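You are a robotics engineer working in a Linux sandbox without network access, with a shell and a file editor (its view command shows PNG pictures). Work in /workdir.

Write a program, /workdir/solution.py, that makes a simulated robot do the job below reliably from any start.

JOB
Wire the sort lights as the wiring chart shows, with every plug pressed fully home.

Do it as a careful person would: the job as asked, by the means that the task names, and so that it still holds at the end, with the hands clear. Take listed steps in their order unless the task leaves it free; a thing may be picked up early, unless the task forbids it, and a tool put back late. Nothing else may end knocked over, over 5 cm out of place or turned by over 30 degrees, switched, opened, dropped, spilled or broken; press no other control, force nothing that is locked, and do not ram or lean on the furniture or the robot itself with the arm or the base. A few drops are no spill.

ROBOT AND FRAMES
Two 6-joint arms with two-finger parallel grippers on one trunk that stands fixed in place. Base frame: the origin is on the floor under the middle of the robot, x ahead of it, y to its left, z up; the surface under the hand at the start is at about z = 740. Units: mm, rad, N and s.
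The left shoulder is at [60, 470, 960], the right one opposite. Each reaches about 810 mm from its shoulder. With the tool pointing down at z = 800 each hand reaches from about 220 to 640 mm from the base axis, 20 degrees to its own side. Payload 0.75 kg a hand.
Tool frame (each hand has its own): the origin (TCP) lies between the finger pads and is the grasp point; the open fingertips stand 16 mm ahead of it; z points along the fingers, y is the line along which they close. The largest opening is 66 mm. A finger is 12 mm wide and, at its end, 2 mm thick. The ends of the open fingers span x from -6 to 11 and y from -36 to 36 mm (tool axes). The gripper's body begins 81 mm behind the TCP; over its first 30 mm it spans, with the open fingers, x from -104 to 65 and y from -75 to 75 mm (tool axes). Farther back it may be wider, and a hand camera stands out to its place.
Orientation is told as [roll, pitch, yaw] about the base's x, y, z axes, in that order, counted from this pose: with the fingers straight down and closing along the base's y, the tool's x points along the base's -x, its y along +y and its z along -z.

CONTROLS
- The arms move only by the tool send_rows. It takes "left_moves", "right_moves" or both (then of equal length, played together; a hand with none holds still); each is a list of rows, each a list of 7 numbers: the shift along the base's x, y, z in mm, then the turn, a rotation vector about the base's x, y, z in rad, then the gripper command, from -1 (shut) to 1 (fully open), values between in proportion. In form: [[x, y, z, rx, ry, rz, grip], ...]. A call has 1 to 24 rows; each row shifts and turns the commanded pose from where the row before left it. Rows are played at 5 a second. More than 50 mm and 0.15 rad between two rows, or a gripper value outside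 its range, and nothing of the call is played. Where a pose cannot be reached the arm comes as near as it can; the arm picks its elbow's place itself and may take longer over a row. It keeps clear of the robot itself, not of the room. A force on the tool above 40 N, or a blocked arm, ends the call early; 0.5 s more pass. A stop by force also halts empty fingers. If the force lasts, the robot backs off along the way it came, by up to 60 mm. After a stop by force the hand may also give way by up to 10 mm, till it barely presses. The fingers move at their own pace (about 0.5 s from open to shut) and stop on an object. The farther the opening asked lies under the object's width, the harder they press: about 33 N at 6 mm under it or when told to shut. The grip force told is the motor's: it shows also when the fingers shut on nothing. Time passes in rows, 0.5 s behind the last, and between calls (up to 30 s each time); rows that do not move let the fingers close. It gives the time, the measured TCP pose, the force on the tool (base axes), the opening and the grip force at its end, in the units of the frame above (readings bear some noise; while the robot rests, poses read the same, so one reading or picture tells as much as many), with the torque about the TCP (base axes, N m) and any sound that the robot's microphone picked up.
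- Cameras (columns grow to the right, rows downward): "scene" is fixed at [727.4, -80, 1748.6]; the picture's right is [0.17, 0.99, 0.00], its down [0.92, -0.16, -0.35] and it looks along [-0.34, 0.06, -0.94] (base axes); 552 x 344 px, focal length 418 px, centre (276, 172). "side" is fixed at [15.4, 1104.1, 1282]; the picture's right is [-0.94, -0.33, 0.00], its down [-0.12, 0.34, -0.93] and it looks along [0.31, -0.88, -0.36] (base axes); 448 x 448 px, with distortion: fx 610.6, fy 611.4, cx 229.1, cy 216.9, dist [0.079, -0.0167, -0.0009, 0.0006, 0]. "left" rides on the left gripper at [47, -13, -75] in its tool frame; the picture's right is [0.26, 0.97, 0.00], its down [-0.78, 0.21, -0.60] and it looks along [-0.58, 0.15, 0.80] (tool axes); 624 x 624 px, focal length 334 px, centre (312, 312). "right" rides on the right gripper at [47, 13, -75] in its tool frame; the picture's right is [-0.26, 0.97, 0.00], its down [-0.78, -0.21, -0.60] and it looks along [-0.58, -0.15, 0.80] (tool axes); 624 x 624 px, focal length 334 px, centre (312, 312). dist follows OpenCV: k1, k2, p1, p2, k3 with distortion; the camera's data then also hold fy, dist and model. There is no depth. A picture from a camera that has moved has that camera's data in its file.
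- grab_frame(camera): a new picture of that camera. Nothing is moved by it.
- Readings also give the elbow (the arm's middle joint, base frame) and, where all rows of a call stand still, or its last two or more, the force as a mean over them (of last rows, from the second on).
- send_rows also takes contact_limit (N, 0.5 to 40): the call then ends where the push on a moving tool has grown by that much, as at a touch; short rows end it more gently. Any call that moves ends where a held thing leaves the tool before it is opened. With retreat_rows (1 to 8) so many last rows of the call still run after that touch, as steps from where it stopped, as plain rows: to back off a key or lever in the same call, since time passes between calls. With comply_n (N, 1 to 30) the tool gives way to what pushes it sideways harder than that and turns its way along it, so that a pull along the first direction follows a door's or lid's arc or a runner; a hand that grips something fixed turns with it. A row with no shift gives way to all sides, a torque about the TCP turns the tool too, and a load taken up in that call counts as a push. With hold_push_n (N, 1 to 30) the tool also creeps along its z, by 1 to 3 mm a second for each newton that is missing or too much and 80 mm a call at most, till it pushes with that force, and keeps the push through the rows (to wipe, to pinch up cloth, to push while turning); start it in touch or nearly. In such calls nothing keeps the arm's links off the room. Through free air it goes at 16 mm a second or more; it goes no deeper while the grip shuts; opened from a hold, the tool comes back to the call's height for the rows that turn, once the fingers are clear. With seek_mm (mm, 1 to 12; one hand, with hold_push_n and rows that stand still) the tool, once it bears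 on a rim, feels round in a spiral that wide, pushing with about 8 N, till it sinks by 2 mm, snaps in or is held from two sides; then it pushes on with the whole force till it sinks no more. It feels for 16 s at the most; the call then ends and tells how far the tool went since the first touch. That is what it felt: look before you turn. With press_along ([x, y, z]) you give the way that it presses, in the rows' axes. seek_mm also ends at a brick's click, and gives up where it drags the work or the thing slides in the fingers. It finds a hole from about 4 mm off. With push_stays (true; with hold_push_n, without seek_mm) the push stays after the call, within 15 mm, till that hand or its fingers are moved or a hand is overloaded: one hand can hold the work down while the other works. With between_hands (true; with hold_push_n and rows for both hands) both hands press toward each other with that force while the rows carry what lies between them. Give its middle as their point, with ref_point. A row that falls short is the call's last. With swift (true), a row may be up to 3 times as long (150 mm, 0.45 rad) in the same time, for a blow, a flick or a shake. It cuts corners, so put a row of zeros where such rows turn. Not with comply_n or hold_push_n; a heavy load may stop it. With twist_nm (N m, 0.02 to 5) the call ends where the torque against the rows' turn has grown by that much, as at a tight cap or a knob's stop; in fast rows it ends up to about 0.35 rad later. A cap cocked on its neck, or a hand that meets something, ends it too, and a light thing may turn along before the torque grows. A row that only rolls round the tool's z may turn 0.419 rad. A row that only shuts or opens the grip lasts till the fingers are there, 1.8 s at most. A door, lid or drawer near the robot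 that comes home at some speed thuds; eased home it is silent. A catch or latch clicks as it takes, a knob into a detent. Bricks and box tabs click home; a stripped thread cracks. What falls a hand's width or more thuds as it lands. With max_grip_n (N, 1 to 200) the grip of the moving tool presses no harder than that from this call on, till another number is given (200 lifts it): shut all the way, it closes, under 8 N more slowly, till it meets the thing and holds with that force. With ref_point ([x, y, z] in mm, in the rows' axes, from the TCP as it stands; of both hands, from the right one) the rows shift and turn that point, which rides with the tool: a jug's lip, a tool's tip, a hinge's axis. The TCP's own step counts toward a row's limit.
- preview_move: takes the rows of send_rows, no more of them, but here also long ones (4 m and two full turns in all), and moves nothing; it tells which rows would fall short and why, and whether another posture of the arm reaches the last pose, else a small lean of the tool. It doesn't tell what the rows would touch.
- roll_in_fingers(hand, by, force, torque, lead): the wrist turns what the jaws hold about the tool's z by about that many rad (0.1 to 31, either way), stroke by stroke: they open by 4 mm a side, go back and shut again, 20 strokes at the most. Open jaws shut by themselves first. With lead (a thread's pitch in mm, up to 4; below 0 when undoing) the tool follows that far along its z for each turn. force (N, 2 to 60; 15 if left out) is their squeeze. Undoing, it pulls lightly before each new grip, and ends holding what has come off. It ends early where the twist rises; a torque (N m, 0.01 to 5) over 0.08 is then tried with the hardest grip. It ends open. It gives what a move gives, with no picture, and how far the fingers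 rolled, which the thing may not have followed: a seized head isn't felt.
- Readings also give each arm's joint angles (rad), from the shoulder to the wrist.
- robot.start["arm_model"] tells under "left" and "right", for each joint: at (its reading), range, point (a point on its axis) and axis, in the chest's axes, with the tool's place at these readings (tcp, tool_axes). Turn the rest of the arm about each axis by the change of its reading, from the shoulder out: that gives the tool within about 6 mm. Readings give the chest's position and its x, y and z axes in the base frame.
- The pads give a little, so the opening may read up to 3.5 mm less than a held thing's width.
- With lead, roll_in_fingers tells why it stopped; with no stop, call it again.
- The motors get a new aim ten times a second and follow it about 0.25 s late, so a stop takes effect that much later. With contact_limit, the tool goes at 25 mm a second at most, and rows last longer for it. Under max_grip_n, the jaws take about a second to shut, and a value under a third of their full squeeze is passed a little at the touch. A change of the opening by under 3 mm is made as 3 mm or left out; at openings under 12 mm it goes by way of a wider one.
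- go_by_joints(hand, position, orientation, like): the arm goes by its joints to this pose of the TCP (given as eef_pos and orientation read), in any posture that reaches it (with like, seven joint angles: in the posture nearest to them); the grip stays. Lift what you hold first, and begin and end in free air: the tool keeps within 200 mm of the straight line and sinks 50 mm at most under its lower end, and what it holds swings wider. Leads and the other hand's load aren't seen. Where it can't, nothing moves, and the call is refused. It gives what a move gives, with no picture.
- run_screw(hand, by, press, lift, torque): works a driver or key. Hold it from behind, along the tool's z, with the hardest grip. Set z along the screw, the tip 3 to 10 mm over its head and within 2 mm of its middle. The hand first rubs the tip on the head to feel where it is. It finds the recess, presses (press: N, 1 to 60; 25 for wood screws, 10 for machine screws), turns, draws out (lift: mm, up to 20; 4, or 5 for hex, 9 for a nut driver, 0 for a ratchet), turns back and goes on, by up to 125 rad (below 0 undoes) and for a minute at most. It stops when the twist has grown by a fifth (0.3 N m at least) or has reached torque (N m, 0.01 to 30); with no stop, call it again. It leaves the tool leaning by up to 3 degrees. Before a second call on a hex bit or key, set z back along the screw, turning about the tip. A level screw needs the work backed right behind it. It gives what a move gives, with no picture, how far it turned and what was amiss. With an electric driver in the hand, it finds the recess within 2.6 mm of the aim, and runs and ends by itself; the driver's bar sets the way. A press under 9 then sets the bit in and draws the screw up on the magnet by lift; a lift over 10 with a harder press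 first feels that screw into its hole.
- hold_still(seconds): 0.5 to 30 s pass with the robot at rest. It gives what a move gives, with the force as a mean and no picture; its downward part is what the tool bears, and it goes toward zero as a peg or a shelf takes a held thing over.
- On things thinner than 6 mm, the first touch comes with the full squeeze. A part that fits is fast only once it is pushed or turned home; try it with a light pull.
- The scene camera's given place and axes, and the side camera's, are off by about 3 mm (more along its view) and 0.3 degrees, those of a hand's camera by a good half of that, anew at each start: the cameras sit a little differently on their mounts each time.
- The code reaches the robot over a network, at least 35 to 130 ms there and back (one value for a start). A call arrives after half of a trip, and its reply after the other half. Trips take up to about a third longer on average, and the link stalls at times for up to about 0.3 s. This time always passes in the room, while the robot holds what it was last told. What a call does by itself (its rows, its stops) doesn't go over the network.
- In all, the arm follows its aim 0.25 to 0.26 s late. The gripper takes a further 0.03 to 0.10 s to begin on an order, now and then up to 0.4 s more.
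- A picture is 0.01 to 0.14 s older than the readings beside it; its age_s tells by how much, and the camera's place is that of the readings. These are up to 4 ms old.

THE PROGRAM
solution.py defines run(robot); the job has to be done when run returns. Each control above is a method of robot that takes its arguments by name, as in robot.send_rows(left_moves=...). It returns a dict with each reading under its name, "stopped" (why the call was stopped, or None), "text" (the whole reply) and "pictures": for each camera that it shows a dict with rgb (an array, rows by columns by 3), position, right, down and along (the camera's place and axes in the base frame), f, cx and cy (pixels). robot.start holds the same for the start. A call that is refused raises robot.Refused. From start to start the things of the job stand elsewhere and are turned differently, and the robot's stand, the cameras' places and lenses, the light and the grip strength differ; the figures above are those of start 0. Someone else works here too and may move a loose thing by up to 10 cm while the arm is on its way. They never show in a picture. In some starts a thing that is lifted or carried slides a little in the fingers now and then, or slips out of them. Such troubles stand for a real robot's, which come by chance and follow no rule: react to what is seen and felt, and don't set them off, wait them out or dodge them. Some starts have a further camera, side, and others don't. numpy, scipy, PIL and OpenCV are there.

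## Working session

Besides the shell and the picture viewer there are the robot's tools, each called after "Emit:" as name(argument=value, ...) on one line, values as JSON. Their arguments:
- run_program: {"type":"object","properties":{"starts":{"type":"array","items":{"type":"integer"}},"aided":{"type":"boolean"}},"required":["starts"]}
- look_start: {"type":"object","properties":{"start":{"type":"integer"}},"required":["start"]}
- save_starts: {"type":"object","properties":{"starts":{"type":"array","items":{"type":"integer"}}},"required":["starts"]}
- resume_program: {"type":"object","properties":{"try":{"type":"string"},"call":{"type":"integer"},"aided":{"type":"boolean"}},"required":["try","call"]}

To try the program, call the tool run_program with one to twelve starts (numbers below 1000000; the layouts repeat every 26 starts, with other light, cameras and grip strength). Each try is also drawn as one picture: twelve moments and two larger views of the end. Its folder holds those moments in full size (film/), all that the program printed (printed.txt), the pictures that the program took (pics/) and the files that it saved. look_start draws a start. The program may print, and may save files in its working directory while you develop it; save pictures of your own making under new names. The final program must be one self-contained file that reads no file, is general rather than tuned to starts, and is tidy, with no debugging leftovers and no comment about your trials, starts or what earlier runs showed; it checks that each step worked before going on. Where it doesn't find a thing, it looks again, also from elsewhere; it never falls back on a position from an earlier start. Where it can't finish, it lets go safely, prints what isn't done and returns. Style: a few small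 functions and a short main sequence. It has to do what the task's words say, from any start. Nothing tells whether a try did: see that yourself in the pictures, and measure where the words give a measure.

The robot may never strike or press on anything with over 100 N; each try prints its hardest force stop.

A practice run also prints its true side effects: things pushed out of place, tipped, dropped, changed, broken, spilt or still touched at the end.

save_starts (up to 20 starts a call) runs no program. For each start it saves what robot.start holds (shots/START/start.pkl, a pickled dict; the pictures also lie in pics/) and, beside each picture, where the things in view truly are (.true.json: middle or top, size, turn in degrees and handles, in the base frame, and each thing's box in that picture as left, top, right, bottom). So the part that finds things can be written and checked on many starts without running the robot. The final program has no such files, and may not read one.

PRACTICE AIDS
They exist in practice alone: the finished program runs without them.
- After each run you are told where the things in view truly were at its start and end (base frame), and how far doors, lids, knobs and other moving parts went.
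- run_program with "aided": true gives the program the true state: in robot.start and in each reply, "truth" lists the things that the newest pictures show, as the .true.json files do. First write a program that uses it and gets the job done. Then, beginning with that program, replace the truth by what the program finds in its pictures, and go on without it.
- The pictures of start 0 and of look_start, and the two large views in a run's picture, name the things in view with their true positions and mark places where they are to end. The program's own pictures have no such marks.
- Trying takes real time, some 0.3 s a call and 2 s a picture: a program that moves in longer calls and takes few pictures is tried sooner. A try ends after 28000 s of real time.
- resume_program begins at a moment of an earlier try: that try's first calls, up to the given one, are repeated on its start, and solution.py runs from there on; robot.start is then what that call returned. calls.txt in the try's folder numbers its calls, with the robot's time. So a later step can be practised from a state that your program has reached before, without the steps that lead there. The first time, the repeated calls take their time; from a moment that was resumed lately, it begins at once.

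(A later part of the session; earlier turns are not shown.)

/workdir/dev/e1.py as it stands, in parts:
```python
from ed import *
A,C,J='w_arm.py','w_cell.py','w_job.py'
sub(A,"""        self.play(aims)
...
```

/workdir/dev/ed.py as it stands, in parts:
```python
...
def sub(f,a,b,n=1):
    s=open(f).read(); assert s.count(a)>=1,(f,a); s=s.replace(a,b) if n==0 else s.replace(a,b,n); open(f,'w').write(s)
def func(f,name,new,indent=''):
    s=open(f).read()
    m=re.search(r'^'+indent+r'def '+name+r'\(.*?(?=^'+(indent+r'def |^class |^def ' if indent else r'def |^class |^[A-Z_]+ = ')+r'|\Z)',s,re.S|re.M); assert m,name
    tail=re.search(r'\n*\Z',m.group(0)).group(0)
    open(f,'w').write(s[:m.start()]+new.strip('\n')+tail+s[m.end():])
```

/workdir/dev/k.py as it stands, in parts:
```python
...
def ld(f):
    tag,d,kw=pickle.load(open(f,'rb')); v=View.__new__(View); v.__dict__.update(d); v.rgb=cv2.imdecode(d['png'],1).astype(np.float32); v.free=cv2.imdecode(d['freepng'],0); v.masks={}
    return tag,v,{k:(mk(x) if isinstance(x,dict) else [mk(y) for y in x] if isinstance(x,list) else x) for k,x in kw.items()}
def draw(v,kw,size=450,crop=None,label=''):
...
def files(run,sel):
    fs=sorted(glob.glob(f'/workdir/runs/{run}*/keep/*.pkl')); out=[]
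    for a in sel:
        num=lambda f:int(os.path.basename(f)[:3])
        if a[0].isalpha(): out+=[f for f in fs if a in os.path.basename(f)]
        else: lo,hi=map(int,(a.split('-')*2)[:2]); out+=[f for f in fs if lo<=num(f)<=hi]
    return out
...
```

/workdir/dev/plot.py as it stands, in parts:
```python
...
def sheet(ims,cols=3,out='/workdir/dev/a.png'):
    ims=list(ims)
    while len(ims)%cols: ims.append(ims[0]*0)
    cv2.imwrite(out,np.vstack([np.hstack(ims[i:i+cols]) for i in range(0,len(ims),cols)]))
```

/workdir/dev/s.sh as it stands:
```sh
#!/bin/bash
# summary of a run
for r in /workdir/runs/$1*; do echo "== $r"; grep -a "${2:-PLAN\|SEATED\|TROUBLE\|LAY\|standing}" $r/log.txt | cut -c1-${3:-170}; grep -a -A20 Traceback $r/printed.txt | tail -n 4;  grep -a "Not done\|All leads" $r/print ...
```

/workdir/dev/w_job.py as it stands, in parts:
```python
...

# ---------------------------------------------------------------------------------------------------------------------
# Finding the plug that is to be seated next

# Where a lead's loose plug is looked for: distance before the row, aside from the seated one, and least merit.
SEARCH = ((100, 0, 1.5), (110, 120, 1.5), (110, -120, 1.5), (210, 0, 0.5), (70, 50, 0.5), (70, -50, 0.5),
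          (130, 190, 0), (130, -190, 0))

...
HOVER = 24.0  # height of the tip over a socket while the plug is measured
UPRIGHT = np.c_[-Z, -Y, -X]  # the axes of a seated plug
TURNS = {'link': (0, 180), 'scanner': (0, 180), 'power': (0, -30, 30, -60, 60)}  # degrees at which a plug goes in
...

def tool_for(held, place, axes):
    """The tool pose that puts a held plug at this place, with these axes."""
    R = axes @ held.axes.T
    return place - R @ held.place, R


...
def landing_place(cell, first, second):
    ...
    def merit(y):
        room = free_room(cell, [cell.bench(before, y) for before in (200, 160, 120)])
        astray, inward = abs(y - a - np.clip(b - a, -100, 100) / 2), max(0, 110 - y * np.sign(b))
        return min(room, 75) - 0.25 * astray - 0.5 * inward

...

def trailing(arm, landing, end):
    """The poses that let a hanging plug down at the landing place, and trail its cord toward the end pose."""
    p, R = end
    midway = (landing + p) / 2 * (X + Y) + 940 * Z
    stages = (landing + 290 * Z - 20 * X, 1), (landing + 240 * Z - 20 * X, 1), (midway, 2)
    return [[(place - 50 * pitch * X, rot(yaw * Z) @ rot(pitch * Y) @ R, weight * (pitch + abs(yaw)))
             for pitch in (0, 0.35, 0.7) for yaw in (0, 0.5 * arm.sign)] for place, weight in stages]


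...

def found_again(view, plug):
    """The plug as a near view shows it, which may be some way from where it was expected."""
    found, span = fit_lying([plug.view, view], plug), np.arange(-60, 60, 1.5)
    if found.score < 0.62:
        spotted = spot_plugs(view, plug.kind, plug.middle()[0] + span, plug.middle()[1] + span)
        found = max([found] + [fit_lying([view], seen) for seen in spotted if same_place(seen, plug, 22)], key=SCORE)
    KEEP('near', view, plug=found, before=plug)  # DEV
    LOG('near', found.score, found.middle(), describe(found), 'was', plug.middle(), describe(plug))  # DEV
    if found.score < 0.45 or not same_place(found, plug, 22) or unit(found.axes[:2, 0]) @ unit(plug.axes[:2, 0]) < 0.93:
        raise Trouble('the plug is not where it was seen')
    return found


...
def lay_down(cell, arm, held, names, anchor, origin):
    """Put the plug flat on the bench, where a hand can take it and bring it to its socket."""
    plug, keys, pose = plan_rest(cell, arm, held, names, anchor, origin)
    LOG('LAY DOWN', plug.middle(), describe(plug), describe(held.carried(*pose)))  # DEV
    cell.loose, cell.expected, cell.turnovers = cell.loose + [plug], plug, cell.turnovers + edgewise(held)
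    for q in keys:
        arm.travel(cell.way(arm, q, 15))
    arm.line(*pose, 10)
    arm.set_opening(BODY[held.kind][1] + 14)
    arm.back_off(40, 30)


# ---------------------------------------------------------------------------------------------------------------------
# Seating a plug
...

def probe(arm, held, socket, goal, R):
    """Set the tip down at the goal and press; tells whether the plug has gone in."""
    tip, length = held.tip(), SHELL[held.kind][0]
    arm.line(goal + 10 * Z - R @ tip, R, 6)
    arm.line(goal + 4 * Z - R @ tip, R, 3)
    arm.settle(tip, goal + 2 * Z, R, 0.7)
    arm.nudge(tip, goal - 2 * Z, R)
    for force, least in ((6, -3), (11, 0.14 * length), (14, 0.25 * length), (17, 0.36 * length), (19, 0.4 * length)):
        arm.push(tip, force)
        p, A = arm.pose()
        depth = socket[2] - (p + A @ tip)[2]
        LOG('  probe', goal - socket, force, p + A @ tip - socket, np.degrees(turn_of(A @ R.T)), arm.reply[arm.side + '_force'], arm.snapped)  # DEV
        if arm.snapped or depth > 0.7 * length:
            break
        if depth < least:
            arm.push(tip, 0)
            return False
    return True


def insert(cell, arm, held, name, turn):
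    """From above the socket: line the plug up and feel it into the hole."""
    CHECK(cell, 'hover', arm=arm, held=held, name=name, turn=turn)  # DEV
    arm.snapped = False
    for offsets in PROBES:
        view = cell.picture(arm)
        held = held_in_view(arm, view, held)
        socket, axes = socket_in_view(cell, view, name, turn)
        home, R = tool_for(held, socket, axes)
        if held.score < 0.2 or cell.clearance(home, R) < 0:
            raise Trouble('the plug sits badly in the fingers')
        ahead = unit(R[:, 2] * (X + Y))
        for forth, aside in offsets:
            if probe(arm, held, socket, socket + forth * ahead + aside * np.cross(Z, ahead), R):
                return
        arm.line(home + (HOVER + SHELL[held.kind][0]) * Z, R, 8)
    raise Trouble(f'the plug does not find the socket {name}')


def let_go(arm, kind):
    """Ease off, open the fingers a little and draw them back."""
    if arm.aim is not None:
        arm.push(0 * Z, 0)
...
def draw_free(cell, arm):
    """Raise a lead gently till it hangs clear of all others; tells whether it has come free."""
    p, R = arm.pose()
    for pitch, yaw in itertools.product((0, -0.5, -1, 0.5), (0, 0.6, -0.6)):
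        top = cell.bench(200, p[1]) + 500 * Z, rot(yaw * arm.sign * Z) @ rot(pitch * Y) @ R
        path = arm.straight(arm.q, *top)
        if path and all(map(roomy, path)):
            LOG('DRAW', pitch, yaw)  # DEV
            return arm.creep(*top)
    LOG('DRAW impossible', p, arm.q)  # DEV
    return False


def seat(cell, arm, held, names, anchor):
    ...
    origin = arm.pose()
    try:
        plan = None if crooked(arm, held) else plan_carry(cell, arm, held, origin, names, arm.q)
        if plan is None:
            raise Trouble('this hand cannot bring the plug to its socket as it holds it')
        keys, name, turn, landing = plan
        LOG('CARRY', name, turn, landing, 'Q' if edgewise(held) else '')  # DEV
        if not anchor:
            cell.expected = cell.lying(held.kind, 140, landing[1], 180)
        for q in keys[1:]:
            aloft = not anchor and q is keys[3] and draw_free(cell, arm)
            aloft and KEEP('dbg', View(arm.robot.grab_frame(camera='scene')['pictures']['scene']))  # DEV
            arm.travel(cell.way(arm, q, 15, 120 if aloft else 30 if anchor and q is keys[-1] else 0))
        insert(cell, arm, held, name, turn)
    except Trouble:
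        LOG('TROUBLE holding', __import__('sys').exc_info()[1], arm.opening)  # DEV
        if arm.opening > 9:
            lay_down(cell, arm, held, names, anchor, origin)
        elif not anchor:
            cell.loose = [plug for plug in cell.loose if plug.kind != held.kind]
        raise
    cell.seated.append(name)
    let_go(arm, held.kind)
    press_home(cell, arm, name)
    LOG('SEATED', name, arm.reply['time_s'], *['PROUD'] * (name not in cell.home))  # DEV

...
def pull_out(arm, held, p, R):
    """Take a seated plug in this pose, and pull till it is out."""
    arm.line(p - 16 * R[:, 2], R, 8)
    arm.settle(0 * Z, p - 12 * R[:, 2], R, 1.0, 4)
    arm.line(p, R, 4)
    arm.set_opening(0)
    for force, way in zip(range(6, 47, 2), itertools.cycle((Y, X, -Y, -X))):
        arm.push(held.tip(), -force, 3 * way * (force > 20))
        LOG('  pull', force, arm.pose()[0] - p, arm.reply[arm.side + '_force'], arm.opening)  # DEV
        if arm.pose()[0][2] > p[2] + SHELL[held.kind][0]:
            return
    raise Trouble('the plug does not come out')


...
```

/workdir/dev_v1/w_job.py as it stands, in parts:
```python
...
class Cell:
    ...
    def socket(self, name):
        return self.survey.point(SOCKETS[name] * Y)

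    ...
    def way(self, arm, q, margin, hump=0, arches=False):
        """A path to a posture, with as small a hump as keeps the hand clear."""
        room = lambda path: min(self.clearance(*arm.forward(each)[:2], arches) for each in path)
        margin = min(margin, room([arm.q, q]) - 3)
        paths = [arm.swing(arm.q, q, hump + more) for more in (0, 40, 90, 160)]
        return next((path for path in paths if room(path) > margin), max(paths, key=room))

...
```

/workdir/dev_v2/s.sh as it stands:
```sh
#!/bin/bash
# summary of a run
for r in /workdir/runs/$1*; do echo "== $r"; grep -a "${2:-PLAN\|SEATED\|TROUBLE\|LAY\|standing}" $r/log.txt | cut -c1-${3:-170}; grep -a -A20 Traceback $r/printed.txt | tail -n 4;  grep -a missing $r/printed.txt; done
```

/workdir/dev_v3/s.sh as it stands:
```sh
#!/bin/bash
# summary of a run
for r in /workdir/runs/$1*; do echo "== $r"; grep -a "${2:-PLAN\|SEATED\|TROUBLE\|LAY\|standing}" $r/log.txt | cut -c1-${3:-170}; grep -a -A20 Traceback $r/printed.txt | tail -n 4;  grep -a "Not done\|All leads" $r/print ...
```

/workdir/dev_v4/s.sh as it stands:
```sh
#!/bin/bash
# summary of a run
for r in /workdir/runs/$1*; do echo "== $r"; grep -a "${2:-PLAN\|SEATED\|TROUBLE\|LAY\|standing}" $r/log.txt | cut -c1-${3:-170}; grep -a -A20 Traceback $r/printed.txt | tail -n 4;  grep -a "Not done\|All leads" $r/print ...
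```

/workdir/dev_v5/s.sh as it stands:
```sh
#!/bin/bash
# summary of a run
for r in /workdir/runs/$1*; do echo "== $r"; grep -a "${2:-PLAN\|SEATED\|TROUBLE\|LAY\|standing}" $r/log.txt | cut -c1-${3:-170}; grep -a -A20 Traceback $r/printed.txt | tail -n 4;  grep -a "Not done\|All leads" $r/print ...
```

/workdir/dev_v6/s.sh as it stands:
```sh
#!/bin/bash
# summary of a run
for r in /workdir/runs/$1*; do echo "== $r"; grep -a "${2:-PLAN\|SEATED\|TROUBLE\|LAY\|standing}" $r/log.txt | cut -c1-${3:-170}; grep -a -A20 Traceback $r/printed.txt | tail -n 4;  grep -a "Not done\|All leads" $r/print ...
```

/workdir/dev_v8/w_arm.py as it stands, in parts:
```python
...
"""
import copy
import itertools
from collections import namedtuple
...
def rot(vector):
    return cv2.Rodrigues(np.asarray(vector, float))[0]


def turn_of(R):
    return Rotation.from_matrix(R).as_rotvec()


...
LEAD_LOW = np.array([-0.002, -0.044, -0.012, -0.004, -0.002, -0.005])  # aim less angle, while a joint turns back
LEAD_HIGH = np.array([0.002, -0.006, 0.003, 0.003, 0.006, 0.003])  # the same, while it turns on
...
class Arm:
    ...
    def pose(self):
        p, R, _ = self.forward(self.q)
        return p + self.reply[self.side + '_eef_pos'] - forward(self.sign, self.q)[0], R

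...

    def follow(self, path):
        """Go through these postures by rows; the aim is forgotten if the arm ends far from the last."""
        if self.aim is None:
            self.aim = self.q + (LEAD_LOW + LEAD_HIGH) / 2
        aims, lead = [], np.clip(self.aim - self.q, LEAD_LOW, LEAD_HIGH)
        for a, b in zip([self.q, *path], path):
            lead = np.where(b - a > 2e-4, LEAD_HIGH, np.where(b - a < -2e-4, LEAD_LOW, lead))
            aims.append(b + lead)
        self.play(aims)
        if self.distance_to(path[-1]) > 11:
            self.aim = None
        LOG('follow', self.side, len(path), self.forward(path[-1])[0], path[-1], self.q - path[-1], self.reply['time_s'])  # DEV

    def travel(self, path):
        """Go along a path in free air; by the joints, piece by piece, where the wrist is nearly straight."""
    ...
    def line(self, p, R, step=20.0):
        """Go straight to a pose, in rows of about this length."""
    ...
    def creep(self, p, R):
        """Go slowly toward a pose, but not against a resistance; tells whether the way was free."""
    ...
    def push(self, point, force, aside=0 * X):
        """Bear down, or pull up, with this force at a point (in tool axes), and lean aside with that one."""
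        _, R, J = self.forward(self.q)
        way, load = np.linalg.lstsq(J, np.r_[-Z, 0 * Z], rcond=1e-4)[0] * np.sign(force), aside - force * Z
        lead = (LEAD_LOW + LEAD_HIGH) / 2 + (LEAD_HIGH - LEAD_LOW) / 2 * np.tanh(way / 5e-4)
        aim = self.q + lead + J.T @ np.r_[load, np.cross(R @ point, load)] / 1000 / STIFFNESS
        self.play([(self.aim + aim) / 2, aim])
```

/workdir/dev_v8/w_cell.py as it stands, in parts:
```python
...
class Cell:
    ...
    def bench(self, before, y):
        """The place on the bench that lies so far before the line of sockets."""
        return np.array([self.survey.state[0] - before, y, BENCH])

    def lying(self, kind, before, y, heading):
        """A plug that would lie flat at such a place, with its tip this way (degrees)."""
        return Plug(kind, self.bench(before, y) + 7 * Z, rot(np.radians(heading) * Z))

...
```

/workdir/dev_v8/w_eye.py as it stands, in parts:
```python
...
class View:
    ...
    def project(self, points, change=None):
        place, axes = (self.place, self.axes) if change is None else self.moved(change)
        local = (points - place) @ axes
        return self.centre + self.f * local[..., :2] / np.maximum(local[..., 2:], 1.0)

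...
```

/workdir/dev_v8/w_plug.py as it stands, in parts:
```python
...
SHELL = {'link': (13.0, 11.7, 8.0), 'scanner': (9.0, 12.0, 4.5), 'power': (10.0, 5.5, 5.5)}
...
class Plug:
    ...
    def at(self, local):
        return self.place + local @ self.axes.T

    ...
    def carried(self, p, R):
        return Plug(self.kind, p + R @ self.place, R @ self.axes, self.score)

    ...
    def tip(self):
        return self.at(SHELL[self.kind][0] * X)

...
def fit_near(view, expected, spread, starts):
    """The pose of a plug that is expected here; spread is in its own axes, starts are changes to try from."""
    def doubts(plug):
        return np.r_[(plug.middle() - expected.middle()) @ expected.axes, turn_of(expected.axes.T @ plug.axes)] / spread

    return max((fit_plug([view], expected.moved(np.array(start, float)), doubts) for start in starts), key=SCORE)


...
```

```bash
cd /workdir && for f in runs/02[3-9]*/log.txt runs/03*/log.txt; do grep -a "^CARRY\|^TROUBLE\|^SEATED" $f | grep -a -A1 " Q$" | grep -av "^--" | cut -c1-70 | paste - - | sed "s|^|${f:5:12} |"; done; dev/s.sh 039 "^CARRY\|TROUBLE\|picked\|^near" 130 | grep -a -B3 "TROUBLE holding\|TROUBLE the f\|TROUBLE the hand" | grep -av "^--" | cut -c1-130
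```

```text
026_start10/ CARRY D IN 0 None 0 Q	SEATED D IN 268.90
026_start10/ CARRY BUZZER IN 0 None 0 Q	SEATED BUZZER IN 375.90
026_start10/ CARRY CONTROLLER OUT 180 None 0 Q	SEATED CONTROLLER OUT 591.00
026_start11/ CARRY A OUT 180 None 0 Q	SEATED A OUT 523.00
026_start12/ CARRY C IN 0 None 0 Q	SEATED C IN 180.20
026_start12/ CARRY D IN 0 None 0 Q	SEATED D IN 297.60
026_start12/ CARRY BUZZER IN 0 None 0 Q	SEATED BUZZER IN 494.40
026_start14/ CARRY B IN 0 None 0 Q	SEATED B IN 639.30
026_start15/ CARRY D IN 0 None 0 Q	SEATED D IN 417.80
026_start16/ CARRY BUZZER IN 0 None 0 Q	SEATED BUZZER IN 410.40
026_start16/ CARRY CONTROLLER OUT 180 None 0 Q	SEATED CONTROLLER OUT 652.20
027_start18/ CARRY BUZZER IN 0 None 0 Q	SEATED BUZZER IN 382.10
027_start18/ CARRY B IN 0 None 0 Q	SEATED B IN 492.70
027_start22/ CARRY D IN 0 None 0 Q	SEATED D IN 373.60
027_start23/ CARRY C IN 0 None 0 Q	SEATED C IN 179.70
027_start23/ CARRY CONTROLLER OUT 180 None 0 Q	SEATED CONTROLLER OUT 924.00
027_start24/ CARRY CONTROLLER OUT 180 None 0 Q	SEATED CONTROLLER OUT 652.40
027_start33/ CARRY D IN 0 None 0 Q	SEATED D IN 258.10
030_start55/ CARRY BUZZER IN 0 None 0 Q	SEATED BUZZER IN 385.40
030_start56/ CARRY D IN 0 None 0 Q	TROUBLE holding the plug sits badly in the fingers 12.80
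030_start56/ CARRY D IN 0 None 0 Q	SEATED D IN 578.10
030_start56/ CARRY SCANNER DATA 180 None 0 Q	SEATED SCANNER DATA 1230.00
030_start58/ CARRY D OUT 0 [286.9 -166.7 740.0] -1.00 Q	SEATED D OUT 318.10
030_start58/ CARRY BUZZER IN 0 None 0 Q	SEATED BUZZER IN 361.90
030_start58/ CARRY CONTROLLER OUT 180 None 0 Q	SEATED CONTROLLER OUT 586.30
030_start59/ CARRY D IN 0 None 0 Q	TROUBLE in press stopped in row 2 (right hand): the force on the tool 
030_start60/ CARRY D IN 0 None 0 Q	SEATED D IN 316.80
030_start61/ CARRY D IN 0 None 0 Q	TROUBLE holding the plug sits badly in the fingers 12.70
030_start61/ CARRY D IN 0 None 0 Q	SEATED D IN 318.80
030_start61/ CARRY BUZZER IN 0 None 0 Q	SEATED BUZZER IN 502.30
032_start62/ CARRY CONTROLLER OUT 180 None 0 Q	SEATED CONTROLLER OUT 605.60
032_start64/ CARRY C IN 0 None 0 Q	TROUBLE holding stopped in row 17 (right hand): the held thing left th
032_start64/ CARRY BUZZER IN 0 None 1.00 Q	SEATED BUZZER IN 1073.10
032_start64/ CARRY C OUT 0 None 0 Q	SEATED C OUT 1836.50
032_start82/ CARRY D IN 0 None 0 Q	SEATED D IN 418.70
032_start86/ CARRY A OUT 180 None 0 Q	SEATED A OUT 501.30
036_start38/ CARRY C IN 0 None 0 Q	SEATED C IN 220.00
036_start38/ CARRY SCANNER DATA 180 None 0 Q	TROUBLE in press stopped in row 2 (left hand): the force on the tool p
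036_start82/ CARRY D IN 0 None 0 Q	SEATED D IN 403.90
036_start90/ CARRY C IN 0 None 0 Q	TROUBLE holding the arm has not arrived 13.80
036_start90/ CARRY C IN 0 None 0 Q	SEATED C IN 355.20
036_start90/ CARRY CONTROLLER OUT 180 None 0 Q	SEATED CONTROLLER OUT 879.60
036_start90/ CARRY CONTROLLER DATA 180 [340.1 244.9 740.0] 0 Q	TROUBLE the plug has not stayed in CONTROLLER DATA
037_start116 CARRY C IN 0 None 0 Q	SEATED C IN 166.70
037_start116 CARRY D IN 0 None 0 Q	SEATED D IN 268.00
037_start64/ CARRY C IN 0 None 0 Q	TROUBLE holding the arm has not arrived 15.40
037_start64/ CARRY C IN 0 None 0 Q	SEATED C IN 234.90
037_start64/ CARRY SCANNER DATA 180 None 0 Q	SEATED SCANNER DATA 974.50
037_start90/ CARRY C IN 0 None 0 Q	SEATED C IN 176.00
037_start90/ CARRY D IN 0 None 0 Q	SEATED D IN 324.00
037_start90/ CARRY CONTROLLER OUT 180 None 0 Q	SEATED CONTROLLER OUT 693.20
039_start101 CARRY BUZZER IN 0 None Q	SEATED BUZZER IN 533.30
039_start101 CARRY CONTROLLER OUT 180 None Q	SEATED CONTROLLER OUT 801.40
039_start102 CARRY CONTROLLER OUT 180 None Q	TROUBLE holding the arm has not arrived 13.00
039_start108 CARRY B OUT 0 None Q	SEATED B OUT 204.90
039_start108 CARRY BUZZER IN 0 None Q	SEATED BUZZER IN 440.40
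039_start108 CARRY A OUT 180 None Q	SEATED A OUT 562.00
039_start142 CARRY C IN 0 None Q	SEATED C IN 213.30
039_start142 CARRY CONTROLLER OUT 180 None Q	SEATED CONTROLLER OUT 727.40
CARRY B OUT 0 [282.1 -52.6 740.0] 
near 0.65 [282.0 8.0 752.6] [-162.3 4.2 -15.9] was [279.5 6.1 750.4] [-164.5 -8.3 -10.4]
picked 19.20 32.40 [19.1 0.7 15.4] 72 0.27 71.70
TROUBLE holding this hand cannot bring the plug to its socket as it holds it 19.20
near 0.77 [390.2 -100.4 746.5] [-30.9 0.0 -0.3] was [390.7 -99.7 747.0] [-31.1 -1.6 -1.8]
picked 15.80 32.90 [15.5 2.4 24.1] 56 0.26 55.75
CARRY C OUT 0 [283.6 -109.4 740.0] 
TROUBLE holding stopped in row 5 (right hand): the held thing left the tool; the commanded pose is now the measured one 0.00
CARRY B IN 0 [283.6 132.4 740.0] 
near 0.79 [320.7 57.8 751.9] [143.6 -0.4 109.0] was [321.1 57.6 751.2] [143.5 14.2 7.6]
picked 13.20 33.10 [18.2 -1.7 13.9] 68 -0.26 67.57
TROUBLE holding this hand cannot bring the plug to its socket as it holds it 13.20
near 0.82 [366.5 58.0 747.6] [30.9 -0.9 -1.6] was [367.4 57.4 747.0] [30.2 1.2 1.4]
picked 16.80 33.20 [17.0 0.8 20.0] 60 -0.14 60.22
CARRY CONTROLLER DATA 0 [282.7 201.2 740.0] 
TROUBLE holding the hand has no straight way 16.80
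TROUBLE the hand has no straight way
near 0.77 [387.8 -45.2 746.0] [-156.3 2.6 0.2] was [387.4 -45.1 748.1] [-157.2 4.8 1.9]
picked 15.80 33.30 [18.8 1.0 13.5] 76 0.05 75.95
CARRY C IN 0 None 
TROUBLE holding the plug does not find the socket C IN 15.80
TROUBLE the plug does not find the socket C IN
near 0.77 [397.0 -122.4 749.5] [173.3 7.7 90.4] was [395.9 -122.2 749.4] [173.1 3.4 90.4]
picked 12.90 32.80 [18.5 0.9 15.3] 68 0.02 67.73
TROUBLE holding this hand cannot bring the plug to its socket as it holds it 12.90
TROUBLE this hand cannot bring the plug to its socket as it holds it
near 0.78 [380.6 -127.0 750.8] [178.5 4.7 51.4] was [379.8 -126.6 751.5] [178.6 6.8 47.6]
picked 20.20 32.60 [18.6 0.2 17.5] 64 0.07 63.87
TROUBLE holding this hand cannot bring the plug to its socket as it holds it 20.20
CARRY D OUT 0 [339.1 -182.6 740.0] 
near 0.70 [389.5 -145.7 752.8] [168.1 11.4 -16.0] was [388.4 -145.5 750.9] [167.8 12.1 -13.2]
picked 19.60 33.00 [17.4 1.6 18.3] 60 0.21 60.17
TROUBLE holding this hand cannot bring the plug to its socket as it holds it 19.60
near 0.71 [393.5 125.1 752.6] [140.3 11.6 93.5] was [392.3 125.3 750.3] [141.1 16.2 3.4]
picked 12.90 32.90 [16.6 -0.7 21.9] 56 -0.26 55.76
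CARRY CONTROLLER OUT 180 None Q
TROUBLE holding the arm has not arrived 13.00
picked 15.80 33.00 [15.8 -0.0 21.0] 56 -0.10 56.03
CARRY C IN 0 [342.5 -162.9 740.0] 
near 0.70 [385.2 -55.0 747.8] [-163.8 -1.5 89.7] was [386.2 -54.0 748.7] [-164.2 -1.0 90.5]
TROUBLE the fingers do not come down beside the plug
near 0.65 [385.4 -54.8 748.1] [-163.5 0.7 90.9] was [385.9 -54.4 748.3] [-164.0 -0.9 90.9]
picked 12.80 32.70 [19.7 0.0 14.5] 72 0.06 72.04
TROUBLE holding this hand cannot bring the plug to its socket as it holds it 12.80
picked 15.90 32.90 [15.9 0.3 22.4] 56 -0.22 55.95
CARRY B OUT 0 [339.1 -98.5 740.0] 
near 0.78 [383.4 -21.8 749.3] [-166.3 0.2 92.2] was [382.6 -22.1 750.2] [-168.4 4.7 92.9]
TROUBLE the fingers do not come down beside the plug
near 0.75 [383.8 -21.5 749.4] [-165.9 3.6 90.5] was [382.9 -22.1 746.3] [-166.9 0.8 91.7]
picked 12.80 32.90 [17.7 0.6 11.2] 80 0.04 79.72
TROUBLE holding this hand cannot bring the plug to its socket as it holds it 12.80
CARRY A IN 0 [339.9 124.5 740.0] 
near 0.71 [376.3 83.4 752.3] [154.7 1.2 90.4] was [376.2 82.5 748.9] [155.1 5.1 6.0]
picked 12.80 32.90 [16.6 0.8 12.6] 68 -0.23 67.57
TROUBLE holding this hand cannot bring the plug to its socket as it holds it 12.80
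```

```bash
cd /workdir/dev && cat > /tmp/e.py <<'EOF'
from ed import *
f='w_job.py'
sub(f,'''

def found_again(view, plug):''','''

# ---------------------------------------------------------------------------------------------------------------------
# Taking a plug up, and laying it down

def found_again(view, plug):''')
sub(f,'''def probe(arm, held, socket, goal, R):''','''def depth_in(arm, held, socket):
    """How far the held plug's tip has sunk under the socket's mouth."""
    return socket[2] - held.carried(*arm.pose()).tip()[2]


def probe(arm, held, socket, goal, R):''')
sub(f,'''        p, A = arm.pose()
        depth = socket[2] - (p + A @ tip)[2]
''','''        p, A = arm.pose()  # DEV
        depth = depth_in(arm, held, socket)
''')
sub(f,'(17, 0.36 * length), (19, 0.4 * length))','(17, 0.35 * length), (19, 0))')
sub(f,'''        for forth, aside in offsets:
            if probe(arm, held, socket, socket + forth * ahead + aside * np.cross(Z, ahead), R):
                return
        arm.line(home + (HOVER + SHELL[held.kind][0]) * Z, R, 8)
''','''        try:
            for forth, aside in offsets:
                if probe(arm, held, socket, socket + forth * ahead + aside * np.cross(Z, ahead), R):
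                    return
            arm.line(home + (HOVER + SHELL[held.kind][0]) * Z, R, 8)
        except Trouble:
            if not holds(arm) or depth_in(arm, held, socket) < 2:
                raise
            return  # the plug sticks in the hole
''')
sub(f,'''def tool_for(held''','''def holds(arm):
    """Whether the shut fingers still have their plug."""
    return arm.opening > 9


def tool_for(held''')
sub(f,'        if arm.opening > 9:\n','        if holds(arm):\n')
sub(f,'''    for force, way in zip(range(6, 47, 2), itertools.cycle((Y, X, -Y, -X))):
        arm.push(held.tip(), -force, 3 * way * (force > 20))
''','''    for force, way in zip(range(6, 39, 2), itertools.cycle((Y, X, -Y, -X))):
        with contextlib.suppress(Trouble):  # the call may be stopped as the plug gives
            arm.push(held.tip(), -force, 3 * way * (force > 20))
''')
sub(f,'''    for q in keys:
        arm.travel(cell.way(arm, q, 15))
    arm.line(*pose, 10)
''','''    try:
        for q in keys:
            arm.travel(cell.way(arm, q, 15))
        arm.line(*pose, 10)
    except Trouble:
        p, R = arm.pose()
        arm.creep(np.minimum(p, cell.bench(110, p[1]) + 50 * Z), R)
''')
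sub(f,'''    """Put the plug flat on the bench, where a hand can take it and bring it to its socket."""''','''    """Put the plug flat on the bench where a hand can take it to its socket; if hindered, at least off the units."""''')
func(f,'trailing','''
def trailing(arm, landing, end):
    """The poses that let a hanging plug down at the landing place, and trail its cord toward the end pose."""
    (p, R), start = end, landing - 20 * X - CORD_ASIDE * arm.sign * Y
    stages = (start + 290 * Z, 1), (start + 240 * Z, 1), ((start + p) / 2 * (X + Y) + 10 * X + 940 * Z, 2)
    return [[(place - 50 * pitch * X, rot(yaw * Z) @ rot(pitch * Y) @ R, weight * (pitch + abs(yaw)))
             for pitch in (0, 0.35, 0.7) for yaw in (0, 0.5 * arm.sign)] for place, weight in stages]
''')
sub(f,'''UPRIGHT = ''','''CORD_ASIDE = 50.0  # the cord of a held plug hangs so far to the inner side of the hand
UPRIGHT = ''')
sub(f,'for before in (200, 160, 120)]','for before in (230, 190, 150)]')
sub(f,'cell.lying(held.kind, 140, landing[1], 180)','cell.lying(held.kind, 185, landing[1], 180)')
sub(f,'cell.bench(200, p[1]) + 500 * Z','cell.bench(200, p[1]) + 470 * Z')
f='w_arm.py'
sub(f,'import copy\n','import contextlib\nimport copy\n')
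sub(f,'''    def follow(self, path):
        """Go through these postures by rows; the aim is forgotten if the arm ends far from the last."""
        if self.aim is None:
            self.aim = self.q + (LEAD_LOW + LEAD_HIGH) / 2
''','''    def guess_aim(self):
        if self.aim is None:
            self.aim = self.q + (LEAD_LOW + LEAD_HIGH) / 2

    def follow(self, path):
        """Go through these postures by rows; the aim is forgotten if the arm ends far from the last."""
        self.guess_aim()
''')
sub(f,'''lean aside with that one."""
''','''lean aside with that one."""
        self.guess_aim()
''')
EOF
PYTHONPATH=. python3 /tmp/e.py; cd ..; python3 dev/build.py; grep -a -B12 "TROUBLE holding the hand has no straight" runs/039_start101/log.txt | cut -c1-170; grep -a -B8 -A12 "TROUBLE holding stopped in row 5" runs/039_start101/log.txt | cut -c1-170
```

```text
1798 lines
jump left [285.3 99.0 1265.8] [1.44 -0.10 1.44 -1.14 1.25 -0.08] [-0.000 -0.015 0.003 0.003 0.002 -0.005] 832.50
jump left [276.8 137.3 1212.4] [1.45 -0.23 1.72 -1.15 1.24 0.70] [0.001 -0.016 0.001 0.002 0.005 -0.004] 833.80
jump left [269.8 169.2 1131.0] [1.46 -0.27 2.00 -1.15 1.22 1.35] [-0.001 -0.017 0.002 0.003 0.002 -0.005] 835.10
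jump left [262.7 201.2 1030.0] [1.47 -0.19 2.24 -1.16 1.21 1.99] [-0.001 -0.006 -0.000 0.008 0.002 -0.005] 836.30
follow left 2 [262.7 201.2 980.0] [1.47 -0.08 2.33 -1.22 1.14 2.18] [-0.001 -0.013 0.006 0.001 -0.003 -0.005] 837.30
follow left 5 [385.8 221.2 940.0] [1.03 0.08 2.30 -1.57 0.80 2.26] [0.004 -0.006 0.007 -0.003 0.002 0.007] 838.90
follow left 6 [488.8 241.2 839.2] [0.74 0.49 2.14 -2.09 0.69 2.65] [0.004 -0.004 -0.000 0.014 0.002 -0.007] 840.70
CHECK 708 hover 840.70
  row 51 86 1.15 [-0.65 0.53 -0.15] [0.081 -0.066 -0.034]
KEEP 78 held
held 0.39 [0.52 -0.13 -1.23] [-0.2 -23.1 -0.4]
socket CONTROLLER DATA [0.45 -0.49 -0.03] [0.073 -0.064 -0.025]
TROUBLE holding the hand has no straight way 16.80
follow right 2 [375.2 -91.4 766.6] [1.08 0.80 1.47 -0.63 1.02 -1.06] [0.004 -0.011 0.007 -0.001 -0.005 -0.004] 227.80
  settle [-2.7 2.0 5.4]
  settle [-0.70 -0.23 -1.78]
follow right 3 [381.0 -94.8 755.1] [1.07 0.82 1.46 -0.65 1.00 -1.05] [0.005 -0.003 -0.005 -0.004 0.004 0.002] 229.70
picked 15.80 32.90 [15.5 2.4 24.1] 56 0.26 55.75
CARRY C OUT 0 [283.6 -109.4 740.0] 
follow right 3 [376.2 -89.4 817.3] [1.08 0.70 1.46 -0.60 1.10 -1.13] [-0.002 0.009 -0.003 0.001 0.007 -0.002] 232.10
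HEARD heard: thud
TROUBLE holding stopped in row 5 (right hand): the held thing left the tool; the commanded pose is now the measured one 0.00
TROUBLE stopped in row 5 (right hand): the held thing left the tool; the commanded pose is now the measured one
WORK FREE right
  creep [356.7 -187.8 1010.0] [359.7 -182.8 1005.6] [4.5, 9.9, -0.2] 240.80
CHECK 186 step 240.80
jump right [360.0 -440.0 1010.0] [0.03 -0.29 2.05 0.14 1.19 -0.38] [0.002 -0.012 -0.005 -0.002 0.009 -0.004] 243.00
jump left [377.6 474.3 963.2] [-0.14 0.01 1.91 0.19 1.34 0.88] [-0.000 -0.008 0.004 0.000 -0.001 -0.003] 245.10
  row 42 47 0.56 [0.34 0.64 0.42] [0.028 -0.048 0.022]
KEEP 23 look
look [363.6 461.5 740.0] 0.98 ('l', 398, 388, 0, 1.31) ('l', 394, 444, 10, 1.31)
jump left [377.7 304.3 963.2] [0.34 0.06 1.85 0.25 1.24 1.33] [-0.000 -0.004 0.001 -0.001 0.004 0.001] 247.10
  row 118 131 1.46 [-0.09 -0.07 1.05] [-0.002 0.104 0.057]
KEEP 24 look
```

```bash
cd /workdir && cat > dev/t_hp.py <<'EOF'
import glob,re,sys,numpy as np
for grp in sys.argv[1:]:
    rows={0:[],1:[]}
    for f in sorted(sum([glob.glob(f'/workdir/runs/{a}*/log.txt') for a in grp.split(',')],[])):
        c=None
        for l in open(f,errors='ignore'):
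            if l.startswith('CARRY'): c=l
            m=re.match(r'held (\S+) \[(.*?)\] \[(.*?)\]',l)
            if m and c and 'Q' not in c[-3:]:
                rows[int('None' not in c)].append((float(m[3].split()[1]),f[14:-8],c[6:22],m[1],m[2])); c=None
    for k,v in rows.items():
        a=np.array([x[0] for x in v]); print(grp,'whole' if k else 'second',len(a),np.percentile(a,[1,5,25,50,75,95,99]).round(1),'big',(abs(a)>10).sum())
        for x in v:
            if abs(x[0])>10: print('    ',*x)
EOF
python3 dev/t_hp.py 026,027,030,032,036 039; cd dev; python3 k.py -c 4 -s 380 039_start102 66-67 && cp a.png b.png && python3 k.py -c 4 -s 380 039_start101 77-78 && python3 -c "
import cv2,numpy as np
cv2.imwrite('a.png',np.hstack([cv2.imread('b.png')[:,:760],cv2.imread('a.png')[:,:760]]))"
```

```text
026,027,030,032,036 second 198 [-10.3  -3.4  -0.7   0.5   1.8   3.7   6. ] big 3
     -11.2 026_start14 SCANNER DATA 0 N 0.54 -0.3 0.3 9.3
     -10.3 030_start53 B IN 0 None 0 
 0.65 7.5 1.7 4.3
     -14.8 036_start90 BUZZER IN 0 None 0.65 6.7 -0.7 4.9
026,027,030,032,036 whole 236 [-7.5 -3.5 -0.8  0.4  1.6  3.3  4.6] big 2
     -18.3 027_start51 C OUT 0 [337.8 - 0.40 0.18 -0.46 -2.91
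     -15.0 030_start57 B OUT 0 [333.5 - 0.34 -3.93 0.90 3.73
039 second 21 [-10.1  -8.8  -0.5  -0.1   1.8   2.2   3.7] big 1
     -10.4 039_start102 C IN 0 None 
 0.33 6.3 1.2 -1.4
039 whole 29 [-25.5 -14.9  -1.8   0.    0.9   1.6   1.7] big 2
     -23.1 039_start101 CONTROLLER DATA  0.39 0.52 -0.13 -1.23
     -26.4 039_start102 A IN 0 [338.7 17 0.42 -0.28 0.66 -3.10
```

View /workdir/dev/a.png

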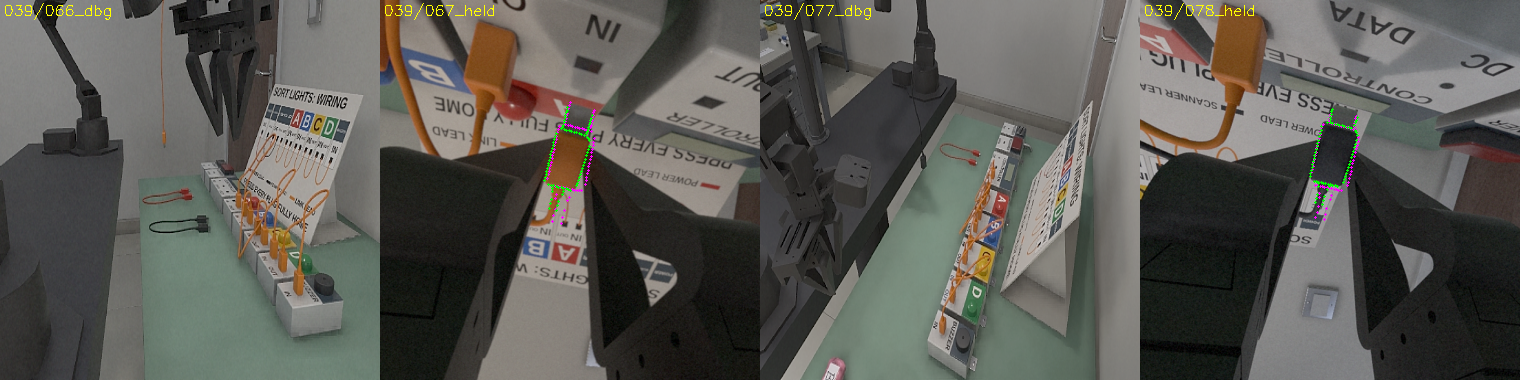

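```bash
cd /workdir/dev && grep -a -A22 "KEEP 67 held" ../runs/039_start102/log.txt | grep -a probe | cut -c1-130; cat > t_h2.py <<'EOF'
from k import *
ims=[]
for run,n in (('039_start102','67'),('039_start101','78'),('039_start102','57')):
    fs=[f for f in files(run,[n if n!='57' else '50-62']) if 'held' in f]
    tag,v,kw=ld(fs[0]); e=kw['before']
    res=[]
    for pitch in (-.5,-.35,-.2,-.08,0,.08,.2):
        p=fit_near(v,e,np.array([8,1.5,5,.03,.4,.03]),[np.array([0,0,0,0,pitch,0])]); res.append(p)
        print(run,pitch,'%.2f'%p.score,((p.place-e.place)@e.axes).round(1),np.degrees(turn_of(e.axes.T@p.axes)).round(1))
    p0=fit_near(v,e,np.array([3,1.5,3,.02,.08,.02]),[np.array([0,0,0,0,a,0]) for a in (-.08,0,.08)]); print('  tight %.2f'%p0.score,((p0.place-e.place)@e.axes).round(1),np.degrees(turn_of(e.axes.T@p0.axes)).round(1))
    c=v.project(e.at(-14*X)); w=240; crop=(int(c[0]-w/2),int(c[1]-w/2),w); v.rgb=np.clip(v.rgb*1.3,0,255)
    ims+=[draw(v,{},420,crop),draw(v,{'plug':p0},420,crop),draw(v,{'plug':kw['plug']},420,crop)]
sheet(ims[:6],3)
EOF
python3 t_h2.py
```

```text
  probe [0.000 0.000 0.000] 6 [-0.01 -0.67 -2.89] [-0.181 0.004 0.176] [0.0, 1.9, 7.5] False
  probe [0.000 0.000 0.000] 11 [-0.9 -0.8 -7.5] [-0.39 0.53 0.17] [-1.8, 3.6, 13.8] False
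  probe [0.000 0.000 0.000] 14 [-1.0 -0.9 -9.4] [-0.93 1.01 0.26] [-2.1, 5.4, 18.6] False
039_start102 -0.5 0.40 [-0.2  0.6 -3.6] [ -0.2 -26.1  -1. ]
039_start102 -0.35 0.41 [-0.1  0.6 -3.3] [ -0.5 -24.1  -1.3]
039_start102 -0.2 0.41 [-0.2  0.6 -3.6] [ -0.2 -26.1  -1. ]
039_start102 -0.08 0.40 [-0.3  0.6 -3.3] [ -0.4 -26.9  -1. ]
039_start102 0 0.41 [-0.3  0.7 -3.2] [ -0.3 -26.4  -1. ]
039_start102 0.08 0.47 [ 0.2  0.3 -6.3] [  1.  -21.9  -1.3]
039_start102 0.2 0.48 [ 0.2  0.2 -6.6] [  1.  -22.4  -1.2]
  tight 0.28 [-2.7  2.3 -2.5] [ 0.1 -4.1 -1.2]
039_start101 -0.5 0.38 [ 0.5 -0.2 -1.4] [ -0.2 -22.8  -0.3]
039_start101 -0.35 0.39 [ 0.6 -0.2 -1.5] [ -0.2 -22.5  -0.3]
039_start101 -0.2 0.39 [ 0.5 -0.1 -1.2] [ -0.2 -23.1  -0.3]
039_start101 -0.08 0.39 [ 0.5 -0.2 -1.4] [ -0.2 -22.9  -0.4]
039_start101 0 0.39 [ 0.5 -0.2 -1.4] [ -0.2 -22.9  -0.4]
039_start101 0.08 0.39 [ 0.5 -0.2 -1.4] [ -0.1 -22.9  -0.4]
039_start101 0.2 0.39 [ 0.5 -0.2 -1.4] [ -0.2 -22.9  -0.4]
  tight 0.27 [ 1.8 -0.1 -1.7] [ 0.1 -2.5 -0.6]
039_start102 -0.5 0.55 [ 0.1  0.4 -0.2] [1.1 2.  0.4]
039_start102 -0.35 0.55 [ 0.1  0.4 -0.2] [1.1 2.  0.4]
039_start102 -0.2 0.55 [ 0.1  0.4 -0.2] [1.1 1.9 0.4]
039_start102 -0.08 0.55 [ 0.1  0.4 -0.2] [1.2 1.9 0.4]
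039_start102 0 0.55 [ 0.1  0.4 -0.2] [1.2 1.8 0.4]
039_start102 0.08 0.55 [ 0.1  0.4 -0.3] [1.1 1.9 0.4]
039_start102 0.2 0.53 [-0.   0.5 -1.3] [0.4 5.4 0.7]
  tight 0.54 [ 0.1  0.4 -0.3] [0.8 1.3 0.3]
```

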